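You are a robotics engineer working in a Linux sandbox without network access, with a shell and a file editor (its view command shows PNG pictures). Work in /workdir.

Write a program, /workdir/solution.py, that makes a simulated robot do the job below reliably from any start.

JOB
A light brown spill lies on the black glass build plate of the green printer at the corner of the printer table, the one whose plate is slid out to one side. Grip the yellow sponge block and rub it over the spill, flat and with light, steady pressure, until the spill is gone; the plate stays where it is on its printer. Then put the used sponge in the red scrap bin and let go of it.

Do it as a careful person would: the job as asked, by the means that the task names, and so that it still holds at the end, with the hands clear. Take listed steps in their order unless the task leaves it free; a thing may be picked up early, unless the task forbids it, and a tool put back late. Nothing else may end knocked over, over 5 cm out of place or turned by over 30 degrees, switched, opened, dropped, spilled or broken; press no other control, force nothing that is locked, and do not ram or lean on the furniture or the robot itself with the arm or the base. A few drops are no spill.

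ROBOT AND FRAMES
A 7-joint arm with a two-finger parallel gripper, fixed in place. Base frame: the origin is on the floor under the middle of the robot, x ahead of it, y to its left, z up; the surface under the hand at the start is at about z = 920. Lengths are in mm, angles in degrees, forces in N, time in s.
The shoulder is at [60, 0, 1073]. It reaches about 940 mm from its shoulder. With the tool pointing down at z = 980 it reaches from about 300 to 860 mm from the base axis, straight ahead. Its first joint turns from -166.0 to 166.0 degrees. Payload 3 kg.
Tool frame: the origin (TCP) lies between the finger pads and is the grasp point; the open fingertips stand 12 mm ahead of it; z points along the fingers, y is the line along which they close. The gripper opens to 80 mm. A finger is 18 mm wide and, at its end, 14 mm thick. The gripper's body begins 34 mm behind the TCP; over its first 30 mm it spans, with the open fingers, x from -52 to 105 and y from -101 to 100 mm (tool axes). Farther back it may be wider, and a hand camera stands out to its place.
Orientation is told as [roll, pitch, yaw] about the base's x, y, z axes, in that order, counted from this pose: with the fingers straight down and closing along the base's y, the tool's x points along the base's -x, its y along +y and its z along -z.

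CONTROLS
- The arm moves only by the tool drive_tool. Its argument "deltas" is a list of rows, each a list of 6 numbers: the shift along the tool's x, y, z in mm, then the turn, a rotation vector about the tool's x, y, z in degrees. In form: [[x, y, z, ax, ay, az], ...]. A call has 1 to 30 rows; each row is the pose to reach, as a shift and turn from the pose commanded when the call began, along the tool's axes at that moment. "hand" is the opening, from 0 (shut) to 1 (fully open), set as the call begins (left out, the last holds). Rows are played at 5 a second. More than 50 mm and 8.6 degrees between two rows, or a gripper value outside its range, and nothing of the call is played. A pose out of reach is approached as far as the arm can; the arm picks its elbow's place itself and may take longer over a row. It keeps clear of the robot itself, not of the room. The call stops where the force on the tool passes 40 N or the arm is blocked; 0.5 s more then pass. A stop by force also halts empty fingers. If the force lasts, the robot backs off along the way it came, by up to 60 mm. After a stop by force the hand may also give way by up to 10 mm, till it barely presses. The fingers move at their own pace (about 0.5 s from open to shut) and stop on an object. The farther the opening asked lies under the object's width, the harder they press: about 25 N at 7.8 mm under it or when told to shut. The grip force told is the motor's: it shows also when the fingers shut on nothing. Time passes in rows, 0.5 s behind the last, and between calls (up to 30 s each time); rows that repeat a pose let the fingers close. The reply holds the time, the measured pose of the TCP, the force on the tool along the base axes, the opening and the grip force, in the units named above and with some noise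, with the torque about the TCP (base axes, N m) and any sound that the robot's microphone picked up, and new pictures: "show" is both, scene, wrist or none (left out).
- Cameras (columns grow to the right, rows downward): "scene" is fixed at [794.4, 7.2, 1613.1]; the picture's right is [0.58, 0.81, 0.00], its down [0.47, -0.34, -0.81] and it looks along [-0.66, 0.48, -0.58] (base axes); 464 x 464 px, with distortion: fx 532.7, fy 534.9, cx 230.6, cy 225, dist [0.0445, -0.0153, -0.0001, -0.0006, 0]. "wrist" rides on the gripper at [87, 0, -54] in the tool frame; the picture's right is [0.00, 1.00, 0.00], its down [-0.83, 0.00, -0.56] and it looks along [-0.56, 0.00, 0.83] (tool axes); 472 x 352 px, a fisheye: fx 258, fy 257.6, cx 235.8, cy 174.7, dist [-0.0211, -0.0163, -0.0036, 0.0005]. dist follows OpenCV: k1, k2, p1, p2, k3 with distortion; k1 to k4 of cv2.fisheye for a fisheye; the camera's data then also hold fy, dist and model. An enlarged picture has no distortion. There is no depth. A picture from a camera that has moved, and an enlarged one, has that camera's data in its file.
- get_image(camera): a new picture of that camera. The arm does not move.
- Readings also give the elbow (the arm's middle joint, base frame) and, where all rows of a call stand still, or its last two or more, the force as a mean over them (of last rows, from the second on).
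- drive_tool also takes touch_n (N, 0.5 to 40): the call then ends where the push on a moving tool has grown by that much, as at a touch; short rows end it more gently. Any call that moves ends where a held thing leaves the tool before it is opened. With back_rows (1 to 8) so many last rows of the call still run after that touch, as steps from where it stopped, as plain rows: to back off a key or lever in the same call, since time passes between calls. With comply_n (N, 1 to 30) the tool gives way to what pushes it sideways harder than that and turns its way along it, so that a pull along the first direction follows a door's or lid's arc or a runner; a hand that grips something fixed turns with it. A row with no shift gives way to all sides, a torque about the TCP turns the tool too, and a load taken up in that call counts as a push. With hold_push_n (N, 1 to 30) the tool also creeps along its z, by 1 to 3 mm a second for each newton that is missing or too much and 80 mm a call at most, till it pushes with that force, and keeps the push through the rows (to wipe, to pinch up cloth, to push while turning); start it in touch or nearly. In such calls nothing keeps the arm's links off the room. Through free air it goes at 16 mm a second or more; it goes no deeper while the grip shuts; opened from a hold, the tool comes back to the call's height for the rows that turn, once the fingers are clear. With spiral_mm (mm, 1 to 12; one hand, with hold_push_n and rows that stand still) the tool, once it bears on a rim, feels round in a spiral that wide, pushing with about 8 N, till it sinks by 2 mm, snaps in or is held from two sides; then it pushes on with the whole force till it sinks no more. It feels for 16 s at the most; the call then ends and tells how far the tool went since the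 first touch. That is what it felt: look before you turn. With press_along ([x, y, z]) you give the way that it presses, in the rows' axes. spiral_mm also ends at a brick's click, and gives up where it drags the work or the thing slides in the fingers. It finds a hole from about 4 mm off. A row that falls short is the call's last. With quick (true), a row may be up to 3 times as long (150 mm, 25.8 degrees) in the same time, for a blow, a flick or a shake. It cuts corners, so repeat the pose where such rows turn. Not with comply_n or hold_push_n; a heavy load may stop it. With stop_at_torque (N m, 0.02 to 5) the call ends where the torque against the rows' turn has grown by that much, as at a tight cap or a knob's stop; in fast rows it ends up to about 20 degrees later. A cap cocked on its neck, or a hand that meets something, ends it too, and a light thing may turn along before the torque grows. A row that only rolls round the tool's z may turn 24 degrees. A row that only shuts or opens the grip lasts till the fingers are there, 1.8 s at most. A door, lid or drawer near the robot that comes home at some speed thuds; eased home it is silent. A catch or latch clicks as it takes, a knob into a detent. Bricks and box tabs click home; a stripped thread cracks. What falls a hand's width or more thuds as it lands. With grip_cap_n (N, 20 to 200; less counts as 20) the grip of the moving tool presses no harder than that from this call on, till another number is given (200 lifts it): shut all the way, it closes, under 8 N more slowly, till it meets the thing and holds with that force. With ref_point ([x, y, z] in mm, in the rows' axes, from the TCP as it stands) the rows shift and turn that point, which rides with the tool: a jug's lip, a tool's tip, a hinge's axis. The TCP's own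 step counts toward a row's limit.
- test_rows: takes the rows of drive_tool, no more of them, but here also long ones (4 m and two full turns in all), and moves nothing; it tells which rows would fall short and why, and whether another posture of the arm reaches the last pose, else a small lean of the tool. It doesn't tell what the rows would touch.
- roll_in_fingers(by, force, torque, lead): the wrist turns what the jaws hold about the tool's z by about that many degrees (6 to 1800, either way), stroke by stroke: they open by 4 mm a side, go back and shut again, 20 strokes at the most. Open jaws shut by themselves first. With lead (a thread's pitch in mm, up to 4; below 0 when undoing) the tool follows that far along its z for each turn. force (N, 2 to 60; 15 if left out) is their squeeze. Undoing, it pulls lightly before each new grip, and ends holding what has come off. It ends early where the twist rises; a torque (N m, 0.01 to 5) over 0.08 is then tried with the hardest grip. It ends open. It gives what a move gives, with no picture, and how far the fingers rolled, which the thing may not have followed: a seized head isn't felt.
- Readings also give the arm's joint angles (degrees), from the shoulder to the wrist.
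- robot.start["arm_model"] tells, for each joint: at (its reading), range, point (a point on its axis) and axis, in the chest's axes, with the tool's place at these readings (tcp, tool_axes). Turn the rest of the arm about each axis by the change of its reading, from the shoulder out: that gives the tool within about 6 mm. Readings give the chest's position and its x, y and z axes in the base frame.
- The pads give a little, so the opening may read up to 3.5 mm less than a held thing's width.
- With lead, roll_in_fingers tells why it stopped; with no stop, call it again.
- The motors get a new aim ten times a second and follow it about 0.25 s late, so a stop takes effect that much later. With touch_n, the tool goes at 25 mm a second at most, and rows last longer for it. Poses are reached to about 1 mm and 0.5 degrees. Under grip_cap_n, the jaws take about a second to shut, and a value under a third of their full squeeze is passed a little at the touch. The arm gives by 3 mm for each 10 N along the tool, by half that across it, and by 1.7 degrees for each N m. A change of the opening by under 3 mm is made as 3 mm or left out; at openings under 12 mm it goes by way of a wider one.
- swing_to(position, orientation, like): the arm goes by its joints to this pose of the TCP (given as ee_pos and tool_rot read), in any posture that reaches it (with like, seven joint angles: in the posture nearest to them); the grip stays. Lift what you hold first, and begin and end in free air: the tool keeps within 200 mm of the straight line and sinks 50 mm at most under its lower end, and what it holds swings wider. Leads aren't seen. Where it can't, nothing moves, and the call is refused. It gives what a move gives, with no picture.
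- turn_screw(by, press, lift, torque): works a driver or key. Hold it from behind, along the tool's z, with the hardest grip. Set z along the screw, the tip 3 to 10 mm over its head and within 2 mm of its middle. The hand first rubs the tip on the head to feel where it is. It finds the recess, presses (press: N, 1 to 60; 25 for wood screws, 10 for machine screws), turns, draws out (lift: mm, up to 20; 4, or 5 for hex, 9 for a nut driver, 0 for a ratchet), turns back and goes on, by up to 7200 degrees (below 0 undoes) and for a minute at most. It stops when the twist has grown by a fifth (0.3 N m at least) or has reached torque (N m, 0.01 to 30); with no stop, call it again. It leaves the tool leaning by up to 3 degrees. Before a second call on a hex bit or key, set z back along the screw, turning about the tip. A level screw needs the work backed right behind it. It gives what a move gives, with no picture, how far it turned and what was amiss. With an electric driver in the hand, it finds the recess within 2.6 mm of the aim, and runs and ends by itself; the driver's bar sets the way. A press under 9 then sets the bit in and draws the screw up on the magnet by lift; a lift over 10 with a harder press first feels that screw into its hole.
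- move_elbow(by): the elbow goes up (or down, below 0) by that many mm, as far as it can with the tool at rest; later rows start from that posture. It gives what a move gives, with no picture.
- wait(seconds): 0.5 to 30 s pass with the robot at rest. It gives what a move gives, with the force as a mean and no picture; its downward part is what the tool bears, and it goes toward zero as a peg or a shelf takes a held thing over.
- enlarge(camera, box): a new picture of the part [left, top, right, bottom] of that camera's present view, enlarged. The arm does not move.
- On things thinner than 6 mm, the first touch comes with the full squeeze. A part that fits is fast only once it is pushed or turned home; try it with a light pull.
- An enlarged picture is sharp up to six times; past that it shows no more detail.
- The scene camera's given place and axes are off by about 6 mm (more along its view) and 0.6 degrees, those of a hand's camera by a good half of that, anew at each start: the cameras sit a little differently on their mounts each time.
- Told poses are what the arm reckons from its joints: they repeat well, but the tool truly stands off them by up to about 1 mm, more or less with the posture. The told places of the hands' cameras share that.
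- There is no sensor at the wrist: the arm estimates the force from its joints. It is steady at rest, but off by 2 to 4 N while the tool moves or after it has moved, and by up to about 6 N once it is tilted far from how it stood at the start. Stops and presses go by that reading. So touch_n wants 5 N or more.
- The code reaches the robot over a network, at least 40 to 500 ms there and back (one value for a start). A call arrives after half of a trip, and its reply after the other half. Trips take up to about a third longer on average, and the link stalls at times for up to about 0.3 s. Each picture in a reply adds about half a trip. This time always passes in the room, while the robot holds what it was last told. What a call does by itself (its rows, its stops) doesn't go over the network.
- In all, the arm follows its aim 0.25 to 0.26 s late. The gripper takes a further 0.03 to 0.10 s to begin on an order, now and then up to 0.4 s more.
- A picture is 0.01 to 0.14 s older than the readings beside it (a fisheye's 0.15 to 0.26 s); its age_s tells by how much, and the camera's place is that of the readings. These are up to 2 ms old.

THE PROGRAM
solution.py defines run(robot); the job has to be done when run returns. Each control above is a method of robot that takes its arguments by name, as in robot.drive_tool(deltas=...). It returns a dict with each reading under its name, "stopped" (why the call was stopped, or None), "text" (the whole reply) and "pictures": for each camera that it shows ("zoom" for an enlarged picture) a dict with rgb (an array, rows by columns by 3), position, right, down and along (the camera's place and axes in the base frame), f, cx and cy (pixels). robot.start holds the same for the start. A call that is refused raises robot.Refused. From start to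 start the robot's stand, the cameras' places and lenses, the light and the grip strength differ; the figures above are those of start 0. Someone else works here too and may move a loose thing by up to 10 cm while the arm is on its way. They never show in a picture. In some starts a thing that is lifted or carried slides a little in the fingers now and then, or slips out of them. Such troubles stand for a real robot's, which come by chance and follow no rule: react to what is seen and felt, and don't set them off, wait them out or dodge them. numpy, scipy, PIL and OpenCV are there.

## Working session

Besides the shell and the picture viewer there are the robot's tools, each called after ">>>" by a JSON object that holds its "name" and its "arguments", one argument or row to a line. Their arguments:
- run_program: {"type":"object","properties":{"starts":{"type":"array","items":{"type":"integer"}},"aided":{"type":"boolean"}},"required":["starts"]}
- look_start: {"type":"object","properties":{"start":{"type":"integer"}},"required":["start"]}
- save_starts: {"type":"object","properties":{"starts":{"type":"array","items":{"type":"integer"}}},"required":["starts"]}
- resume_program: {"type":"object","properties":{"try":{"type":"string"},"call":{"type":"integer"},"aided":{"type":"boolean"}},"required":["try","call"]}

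Start 0 reads:
time: 0.0
ee_pos: [82.7, 392.0, 1193.1]
tool_rot: [0.0, 0.0, -0.1]
ft_force: [0.0, 0.0, 0.0]
torque: [0.0, 0.0, 0.0]
gripper_width: 79.9
grip_force: 0.1
joint angles: [67.4, -31.6, 15.2, 130.4, 8.0, 80.3, 79.1]
elbow: [3.1, -82.0, 1383.9]
chest position: [0.1, -0.1, 1073.0]
chest axes: [[1.0, 0.0, 0.0], [0.0, 1.0, 0.0], [0.0, 0.0, 1.0]]
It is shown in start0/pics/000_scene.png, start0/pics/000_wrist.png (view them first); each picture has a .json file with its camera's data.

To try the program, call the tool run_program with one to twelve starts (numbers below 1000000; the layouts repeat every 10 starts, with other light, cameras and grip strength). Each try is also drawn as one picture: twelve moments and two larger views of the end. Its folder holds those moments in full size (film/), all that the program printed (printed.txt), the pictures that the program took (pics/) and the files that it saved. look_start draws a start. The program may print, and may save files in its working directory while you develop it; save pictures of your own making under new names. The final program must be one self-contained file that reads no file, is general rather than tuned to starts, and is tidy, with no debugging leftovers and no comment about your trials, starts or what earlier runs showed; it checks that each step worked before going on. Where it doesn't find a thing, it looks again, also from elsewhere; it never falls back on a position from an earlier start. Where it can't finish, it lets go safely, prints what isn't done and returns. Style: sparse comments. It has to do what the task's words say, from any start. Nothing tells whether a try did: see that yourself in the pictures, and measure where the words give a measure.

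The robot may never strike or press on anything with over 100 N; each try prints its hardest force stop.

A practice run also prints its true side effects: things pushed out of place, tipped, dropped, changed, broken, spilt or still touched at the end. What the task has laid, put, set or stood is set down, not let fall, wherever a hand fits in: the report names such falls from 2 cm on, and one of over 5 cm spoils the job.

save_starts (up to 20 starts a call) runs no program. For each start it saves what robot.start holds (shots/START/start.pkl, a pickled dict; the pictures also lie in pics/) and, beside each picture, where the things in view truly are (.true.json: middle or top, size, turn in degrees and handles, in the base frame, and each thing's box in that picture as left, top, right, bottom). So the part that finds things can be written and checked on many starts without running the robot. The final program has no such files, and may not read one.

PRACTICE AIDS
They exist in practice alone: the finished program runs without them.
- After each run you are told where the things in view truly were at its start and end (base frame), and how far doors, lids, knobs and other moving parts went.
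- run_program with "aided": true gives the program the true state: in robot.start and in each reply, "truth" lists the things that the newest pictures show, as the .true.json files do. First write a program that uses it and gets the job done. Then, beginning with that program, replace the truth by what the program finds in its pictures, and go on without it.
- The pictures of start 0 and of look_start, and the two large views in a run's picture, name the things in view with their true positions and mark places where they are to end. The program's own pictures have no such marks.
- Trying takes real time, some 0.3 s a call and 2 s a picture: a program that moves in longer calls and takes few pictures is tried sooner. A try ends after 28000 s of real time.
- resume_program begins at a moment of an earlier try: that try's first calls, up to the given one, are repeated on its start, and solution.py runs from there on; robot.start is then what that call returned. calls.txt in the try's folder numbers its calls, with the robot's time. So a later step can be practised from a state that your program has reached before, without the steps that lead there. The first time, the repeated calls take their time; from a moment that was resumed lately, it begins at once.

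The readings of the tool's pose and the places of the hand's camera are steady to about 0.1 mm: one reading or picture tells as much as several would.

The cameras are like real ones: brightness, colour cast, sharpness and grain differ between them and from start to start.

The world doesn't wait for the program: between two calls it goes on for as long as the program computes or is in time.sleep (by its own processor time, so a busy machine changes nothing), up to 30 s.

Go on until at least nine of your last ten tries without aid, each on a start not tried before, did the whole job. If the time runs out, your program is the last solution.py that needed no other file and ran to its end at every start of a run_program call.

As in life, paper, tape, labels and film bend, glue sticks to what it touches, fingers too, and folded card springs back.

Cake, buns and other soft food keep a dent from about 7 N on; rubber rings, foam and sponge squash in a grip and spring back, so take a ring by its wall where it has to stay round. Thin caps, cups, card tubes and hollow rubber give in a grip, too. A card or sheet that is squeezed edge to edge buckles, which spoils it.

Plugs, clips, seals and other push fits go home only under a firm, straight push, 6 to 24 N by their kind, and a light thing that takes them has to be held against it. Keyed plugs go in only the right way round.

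```bash
cd /workdir; ls -laR . | head -50; cat start0/pics/*.json; nproc; python3 -V; pip list 2>/dev/null | head -50
```

```text
.:
total 16
drwxr-xr-x  4 agent agent 4096 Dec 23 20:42 .
drwxr-xr-x 22 root  root  4096 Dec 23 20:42 ..
drwxr-xr-x  2 agent agent 4096 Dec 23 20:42 pics
drwxr-xr-x  3 agent agent 4096 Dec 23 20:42 start0

./pics:
total 8
drwxr-xr-x 2 agent agent 4096 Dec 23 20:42 .
drwxr-xr-x 4 agent agent 4096 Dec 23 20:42 ..

./start0:
total 12
drwxr-xr-x 3 agent agent 4096 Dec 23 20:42 .
drwxr-xr-x 4 agent agent 4096 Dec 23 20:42 ..
drwxr-xr-x 2 agent agent 4096 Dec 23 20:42 pics

./start0/pics:
total 588
drwxr-xr-x 2 agent agent   4096 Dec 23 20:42 .
drwxr-xr-x 3 agent agent   4096 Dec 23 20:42 ..
-rw-r--r-- 1 agent agent    272 Jan  1  1970 000_scene.json
-rw-r--r-- 1 agent agent 330609 Jan  1  1970 000_scene.png
-rw-r--r-- 1 agent agent    266 Jan  1  1970 000_wrist.json
-rw-r--r-- 1 agent agent 250009 Jan  1  1970 000_wrist.png
{"position": [794.4, 7.2, 1613.1], "right": [0.5847, 0.8112, 0.0], "down": [0.4713, -0.3397, -0.814], "along": [-0.6603, 0.4759, -0.5809], "f": 532.7, "cx": 230.6, "cy": 225.0, "fy": 534.9, "dist": [0.0445, -0.0153, -0.0001, -0.0006, 0], "model": "radial", "age_s": 0.098}{"position": [-2.4, 391.7, 1245.9], "right": [0.0016, 1.0, 0.0], "down": [0.8259, -0.0013, 0.564], "along": [0.564, -0.0009, -0.8259], "f": 258.0, "cx": 235.8, "cy": 174.7, "fy": 257.6, "dist": [-0.0211, -0.0163, -0.0036, 0.0005], "model": "fisheye", "age_s": 0.187}2
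Python 3.13.15
```

View /workdir/start0/pics/000_scene.png

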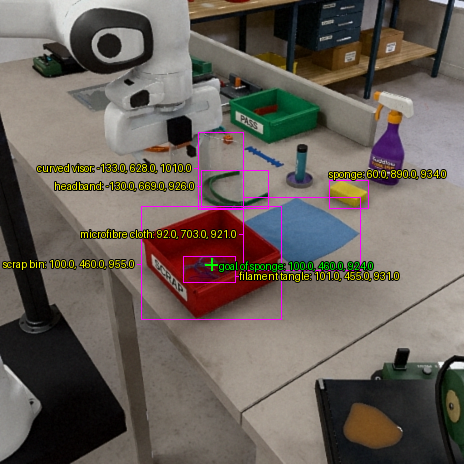

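View /workdir/start0/pics/000_wrist.png

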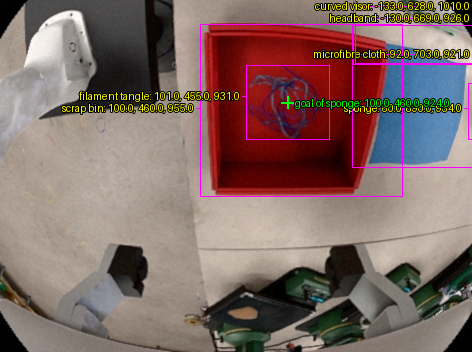

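>>> {"name": "save_starts", "arguments": {
  "starts": [0,1,2,3,4,5,6,7,8,9,10,11,12,13,14,15,16,17,18,19]
}}

```text
shots/0: start.pkl, pics/000_scene.true.json, pics/000_wrist.true.json
shots/1: start.pkl, pics/000_scene.true.json, pics/000_wrist.true.json
shots/2: start.pkl, pics/000_scene.true.json, pics/000_wrist.true.json
shots/3: start.pkl, pics/000_scene.true.json, pics/000_wrist.true.json
shots/4: start.pkl, pics/000_scene.true.json, pics/000_wrist.true.json
shots/5: start.pkl, pics/000_scene.true.json, pics/000_wrist.true.json
shots/6: start.pkl, pics/000_scene.true.json, pics/000_wrist.true.json
shots/7: start.pkl, pics/000_scene.true.json, pics/000_wrist.true.json
shots/8: start.pkl, pics/000_scene.true.json, pics/000_wrist.true.json
shots/9: start.pkl, pics/000_scene.true.json, pics/000_wrist.true.json
shots/10: start.pkl, pics/000_scene.true.json, pics/000_wrist.true.json
shots/11: start.pkl, pics/000_scene.true.json, pics/000_wrist.true.json
shots/12: start.pkl, pics/000_scene.true.json, pics/000_wrist.true.json
shots/13: start.pkl, pics/000_scene.true.json, pics/000_wrist.true.json
shots/14: start.pkl, pics/000_scene.true.json, pics/000_wrist.true.json
shots/15: start.pkl, pics/000_scene.true.json, pics/000_wrist.true.json
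shots/16: start.pkl, pics/000_scene.true.json, pics/000_wrist.true.json
shots/17: start.pkl, pics/000_scene.true.json, pics/000_wrist.true.json
shots/18: start.pkl, pics/000_scene.true.json, pics/000_wrist.true.json
shots/19: start.pkl, pics/000_scene.true.json, pics/000_wrist.true.json
```

>>> {"name": "look_start", "arguments": {
  "start": 1
}}

```text
time: 0.0
ee_pos: [279.9, 257.8, 1215.1]
tool_rot: [0.0, 0.0, 0.0]
ft_force: [0.0, 0.0, 0.0]
torque: [0.0, 0.0, 0.0]
gripper_width: 80.0
grip_force: 0.1
joint angles: [44.7, -39.8, 3.3, 134.0, 2.2, 85.7, 47.1]
elbow: [-42.1, -94.0, 1368.9]
chest position: [-0.2, -0.1, 1073.1]
chest axes: [[1.0, 0.0, 0.0], [0.0, 1.0, 0.0], [0.0, 0.0, 1.0]]
pictures: runs/002_start1/pics/000_scene.png, runs/002_start1/pics/000_wrist.png
```

```bash
cd /workdir; ls -R shots/0; cat shots/0/pics/*.true.json; python3 -c "
import pickle
d=pickle.load(open('shots/0/start.pkl','rb'))
for k,v in d.items():
    if k=='pictures':
        for c,p in v.items(): print(c,{a:(b if a!='rgb' else b.shape) for a,b in p.items()})
    else: print(k,v)
"
python3 -c "
import cv2, numpy as np
for cam in ['scene','wrist']:
  for b in range(2):
    ims=[cv2.imread(f'shots/{i}/pics/000_{cam}.png') for i in range(b*10,b*10+10)]
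    print([i.shape for i in ims])
    H=max(i.shape[0] for i in ims);W=max(i.shape[1] for i in ims)
    out=np.zeros((H*3,W*4,3),np.uint8)
    for k,i in enumerate(ims):
        out[k//4*H:k//4*H+i.shape[0],k%4*W:k%4*W+i.shape[1]]=i
    cv2.imwrite(f'/tmp/{cam}{b}.png',out)
"
```

```text
shots/0:
pics
start.pkl

shots/0/pics:
000_scene.json
000_scene.png
000_scene.true.json
000_wrist.json
000_wrist.png
000_wrist.true.json
{"time_s": 0.0, "things": [{"name": "sponge", "centre": [60.0, 890.0, 934.0], "corners": [[93.0, 920.0, 940.0], [18.0, 906.0, 937.0], [27.0, 860.0, 937.0], [102.0, 874.0, 940.0]], "top_z": 948.0, "box": [329, 180, 368, 208]}, {"name": "scrap bin", "top": [100.0, 460.0, 924.0], "size": [174.0, 174.0], "yaw": 0.0}, {"name": "scrap bin", "centre": [100.0, 460.0, 955.0], "size": [208.0, 190.0, 70.0], "yaw": 0.0, "tilt": 0, "foot_top_z": [920.0, 990.0], "box": [141, 206, 281, 319]}, {"name": "filament tangle", "centre": [101.0, 455.0, 931.0], "size": [105.0, 84.0, 15.0], "yaw": 47.0, "tilt": 0, "foot_top_z": [924.0, 939.0], "box": [183, 256, 235, 282]}, {"name": "curved visor", "centre": [-133.0, 628.0, 1010.0], "size": [158.0, 60.0, 180.0], "yaw": -4.0, "tilt": 0, "foot_top_z": [920.0, 1100.0], "handles": [[-135.0, 598.0, 1085.0]], "box": [198, 132, 243, 209]}, {"name": "microfibre cloth", "centre": [92.0, 703.0, 921.0], "corners": [[182.0, 806.0, 921.0], [-15.0, 791.0, 921.0], [-1.0, 593.0, 921.0], [196.0, 608.0, 921.0]], "top_z": 922.0, "own_corners": [[-1.0, 593.0, 921.0], [196.0, 608.0, 921.0], [182.0, 806.0, 921.0], [-15.0, 791.0, 921.0]], "lies_open": 1.0, "box": [243, 197, 360, 270]}, {"name": "headband", "centre": [-130.0, 669.0, 926.0], "size": [152.0, 135.0, 12.0], "yaw": -4.0, "tilt": 0, "foot_top_z": [920.0, 932.0], "box": [201, 170, 268, 208]}]}{"time_s":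 0.0, "things": [{"name": "sponge", "centre": [60.0, 890.0, 934.0], "corners": [[93.0, 920.0, 940.0], [18.0, 906.0, 937.0], [27.0, 860.0, 937.0], [102.0, 874.0, 940.0]], "top_z": 948.0, "box": [468, 83, 503, 139]}, {"name": "scrap bin", "top": [100.0, 460.0, 924.0], "size": [174.0, 174.0], "yaw": 0.0}, {"name": "scrap bin", "centre": [100.0, 460.0, 955.0], "size": [208.0, 190.0, 70.0], "yaw": 0.0, "tilt": 0, "foot_top_z": [920.0, 990.0], "box": [200, 24, 402, 196]}, {"name": "filament tangle", "centre": [101.0, 455.0, 931.0], "size": [105.0, 84.0, 15.0], "yaw": 47.0, "tilt": 0, "foot_top_z": [924.0, 939.0], "box": [246, 65, 329, 139]}, {"name": "curved visor", "centre": [-133.0, 628.0, 1010.0], "size": [158.0, 60.0, 180.0], "yaw": -4.0, "tilt": 0, "foot_top_z": [920.0, 1100.0], "handles": [[-135.0, 598.0, 1085.0]], "box": [353, -81, 494, 64]}, {"name": "microfibre cloth", "centre": [92.0, 703.0, 921.0], "corners": [[182.0, 806.0, 921.0], [-15.0, 791.0, 921.0], [-1.0, 593.0, 921.0], [196.0, 608.0, 921.0]], "top_z": 922.0, "own_corners": [[-1.0, 593.0, 921.0], [196.0, 608.0, 921.0], [182.0, 806.0, 921.0], [-15.0, 791.0, 921.0]], "lies_open": 1.0, "box": [352, 25, 482, 167]}, {"name": "headband", "centre": [-130.0, 669.0, 926.0], "size": [152.0, 135.0, 12.0], "yaw": -4.0, "tilt": 0, "foot_top_z": [920.0, 932.0], "box": [355, -80, 494, 63]}]}stopped None
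text time: 0.0
ee_pos: [82.7, 392.0, 1193.1]
tool_rot: [0.0, 0.0, -0.1]
ft_force: [0.0, 0.0, 0.0]
torque: [0.0, 0.0, 0.0]
gripper_width: 79.9
grip_force: 0.1
joint angles: [67.4, -31.6, 15.2, 130.4, 8.0, 80.3, 79.1]
elbow: [3.1, -82.0, 1383.9]
chest position: [0.1, -0.1, 1073.0]
chest axes: [[1.0, 0.0, 0.0], [0.0, 1.0, 0.0], [0.0, 0.0, 1.0]]
time 0.0
ee_pos [82.7, 392.0, 1193.1]
tool_rot [0.0, 0.0, -0.1]
ft_force [0.0, 0.0, 0.0]
torque [0.0, 0.0, 0.0]
gripper_width 79.9
grip_force 0.1
joint angles [67.4, -31.6, 15.2, 130.4, 8.0, 80.3, 79.1]
elbow [3.1, -82.0, 1383.9]
chest position [0.1, -0.1, 1073.0]
chest axes [[1.0, 0.0, 0.0], [0.0, 1.0, 0.0], [0.0, 0.0, 1.0]]
scene {'position': array([ 794.4,    7.2, 1613.1]), 'right': array([0.5847, 0.8112, 0.    ]), 'down': array([ 0.4713, -0.3397, -0.814 ]), 'along': array([-0.6603,  0.4759, -0.5809]), 'f': 532.7, 'cx': 230.6, 'cy': 225.0, 'fy': 534.9, 'dist': array([ 0.0445, -0.0153, -0.0001, -0.0006,  0.    ]), 'model': 'radial', 'age_s': 0.098, 'rgb': (464, 464, 3)}
wrist {'position': array([  -2.4,  391.7, 1245.9]), 'right': array([0.0016, 1.    , 0.    ]), 'down': array([ 0.8259, -0.0013,  0.564 ]), 'along': array([ 0.564 , -0.0009, -0.8259]), 'f': 258.0, 'cx': 235.8, 'cy': 174.7, 'fy': 257.6, 'dist': array([-0.0211, -0.0163, -0.0036,  0.0005]), 'model': 'fisheye', 'age_s': 0.187, 'rgb': (352, 472, 3)}
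arm_model {'at': [67.38, -31.56, 15.16, 130.4, 7.97, 80.31, 79.08], 'range': [[-164.0, 164.0], [-99.0, 99.0], [-164.0, 164.0], [6.0, 174.0], [-164.0, 164.0], [-33.0, 179.0], [-209.0, 119.0]], 'point': [[60.0, 0.0, 0.0], [60.0, 0.0, 0.0], [-3.6, -152.7, 269.3], [2.6, -81.7, 310.9], [66.0, 305.5, 327.1], [66.0, 305.5, 327.1], [82.7, 392.0, 220.2]], 'axis': [[0.0, 0.0, 1.0], [-0.9231, 0.3846, 0.0], [-0.2013, -0.4831, 0.8521], [-0.9767, 0.1656, -0.1368], [0.1876, 0.9678, -0.1676], [-0.9817, 0.1902, -0.0002], [0.0003, 0.0007, -1.0]], 'slides': [False, False, False, False, False, False, False], 'tcp': [82.8, 392.1, 120.2], 'tool_axes': [[-1.0, 0.0009, -0.0003], [0.0009, 1.0, 0.0007], [0.0003, 0.0007, -1.0]]}
[(464, 464, 3), (464, 464, 3), (464, 464, 3), (464, 464, 3), (464, 464, 3), (464, 464, 3), (464, 464, 3), (464, 464, 3), (464, 464, 3), (464, 464, 3)]
[(464, 464, 3), (464, 464, 3), (464, 464, 3), (464, 464, 3), (464, 464, 3), (464, 464, 3), (464, 464, 3), (464, 464, 3), (464, 464, 3), (464, 464, 3)]
[(352, 472, 3), (352, 472, 3), (352, 472, 3), (352, 472, 3), (352, 472, 3), (352, 472, 3), (352, 472, 3), (352, 472, 3), (352, 472, 3), (352, 472, 3)]
[(352, 472, 3), (352, 472, 3), (352, 472, 3), (352, 472, 3), (352, 472, 3), (352, 472, 3), (352, 472, 3), (352, 472, 3), (352, 472, 3), (352, 472, 3)]
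```

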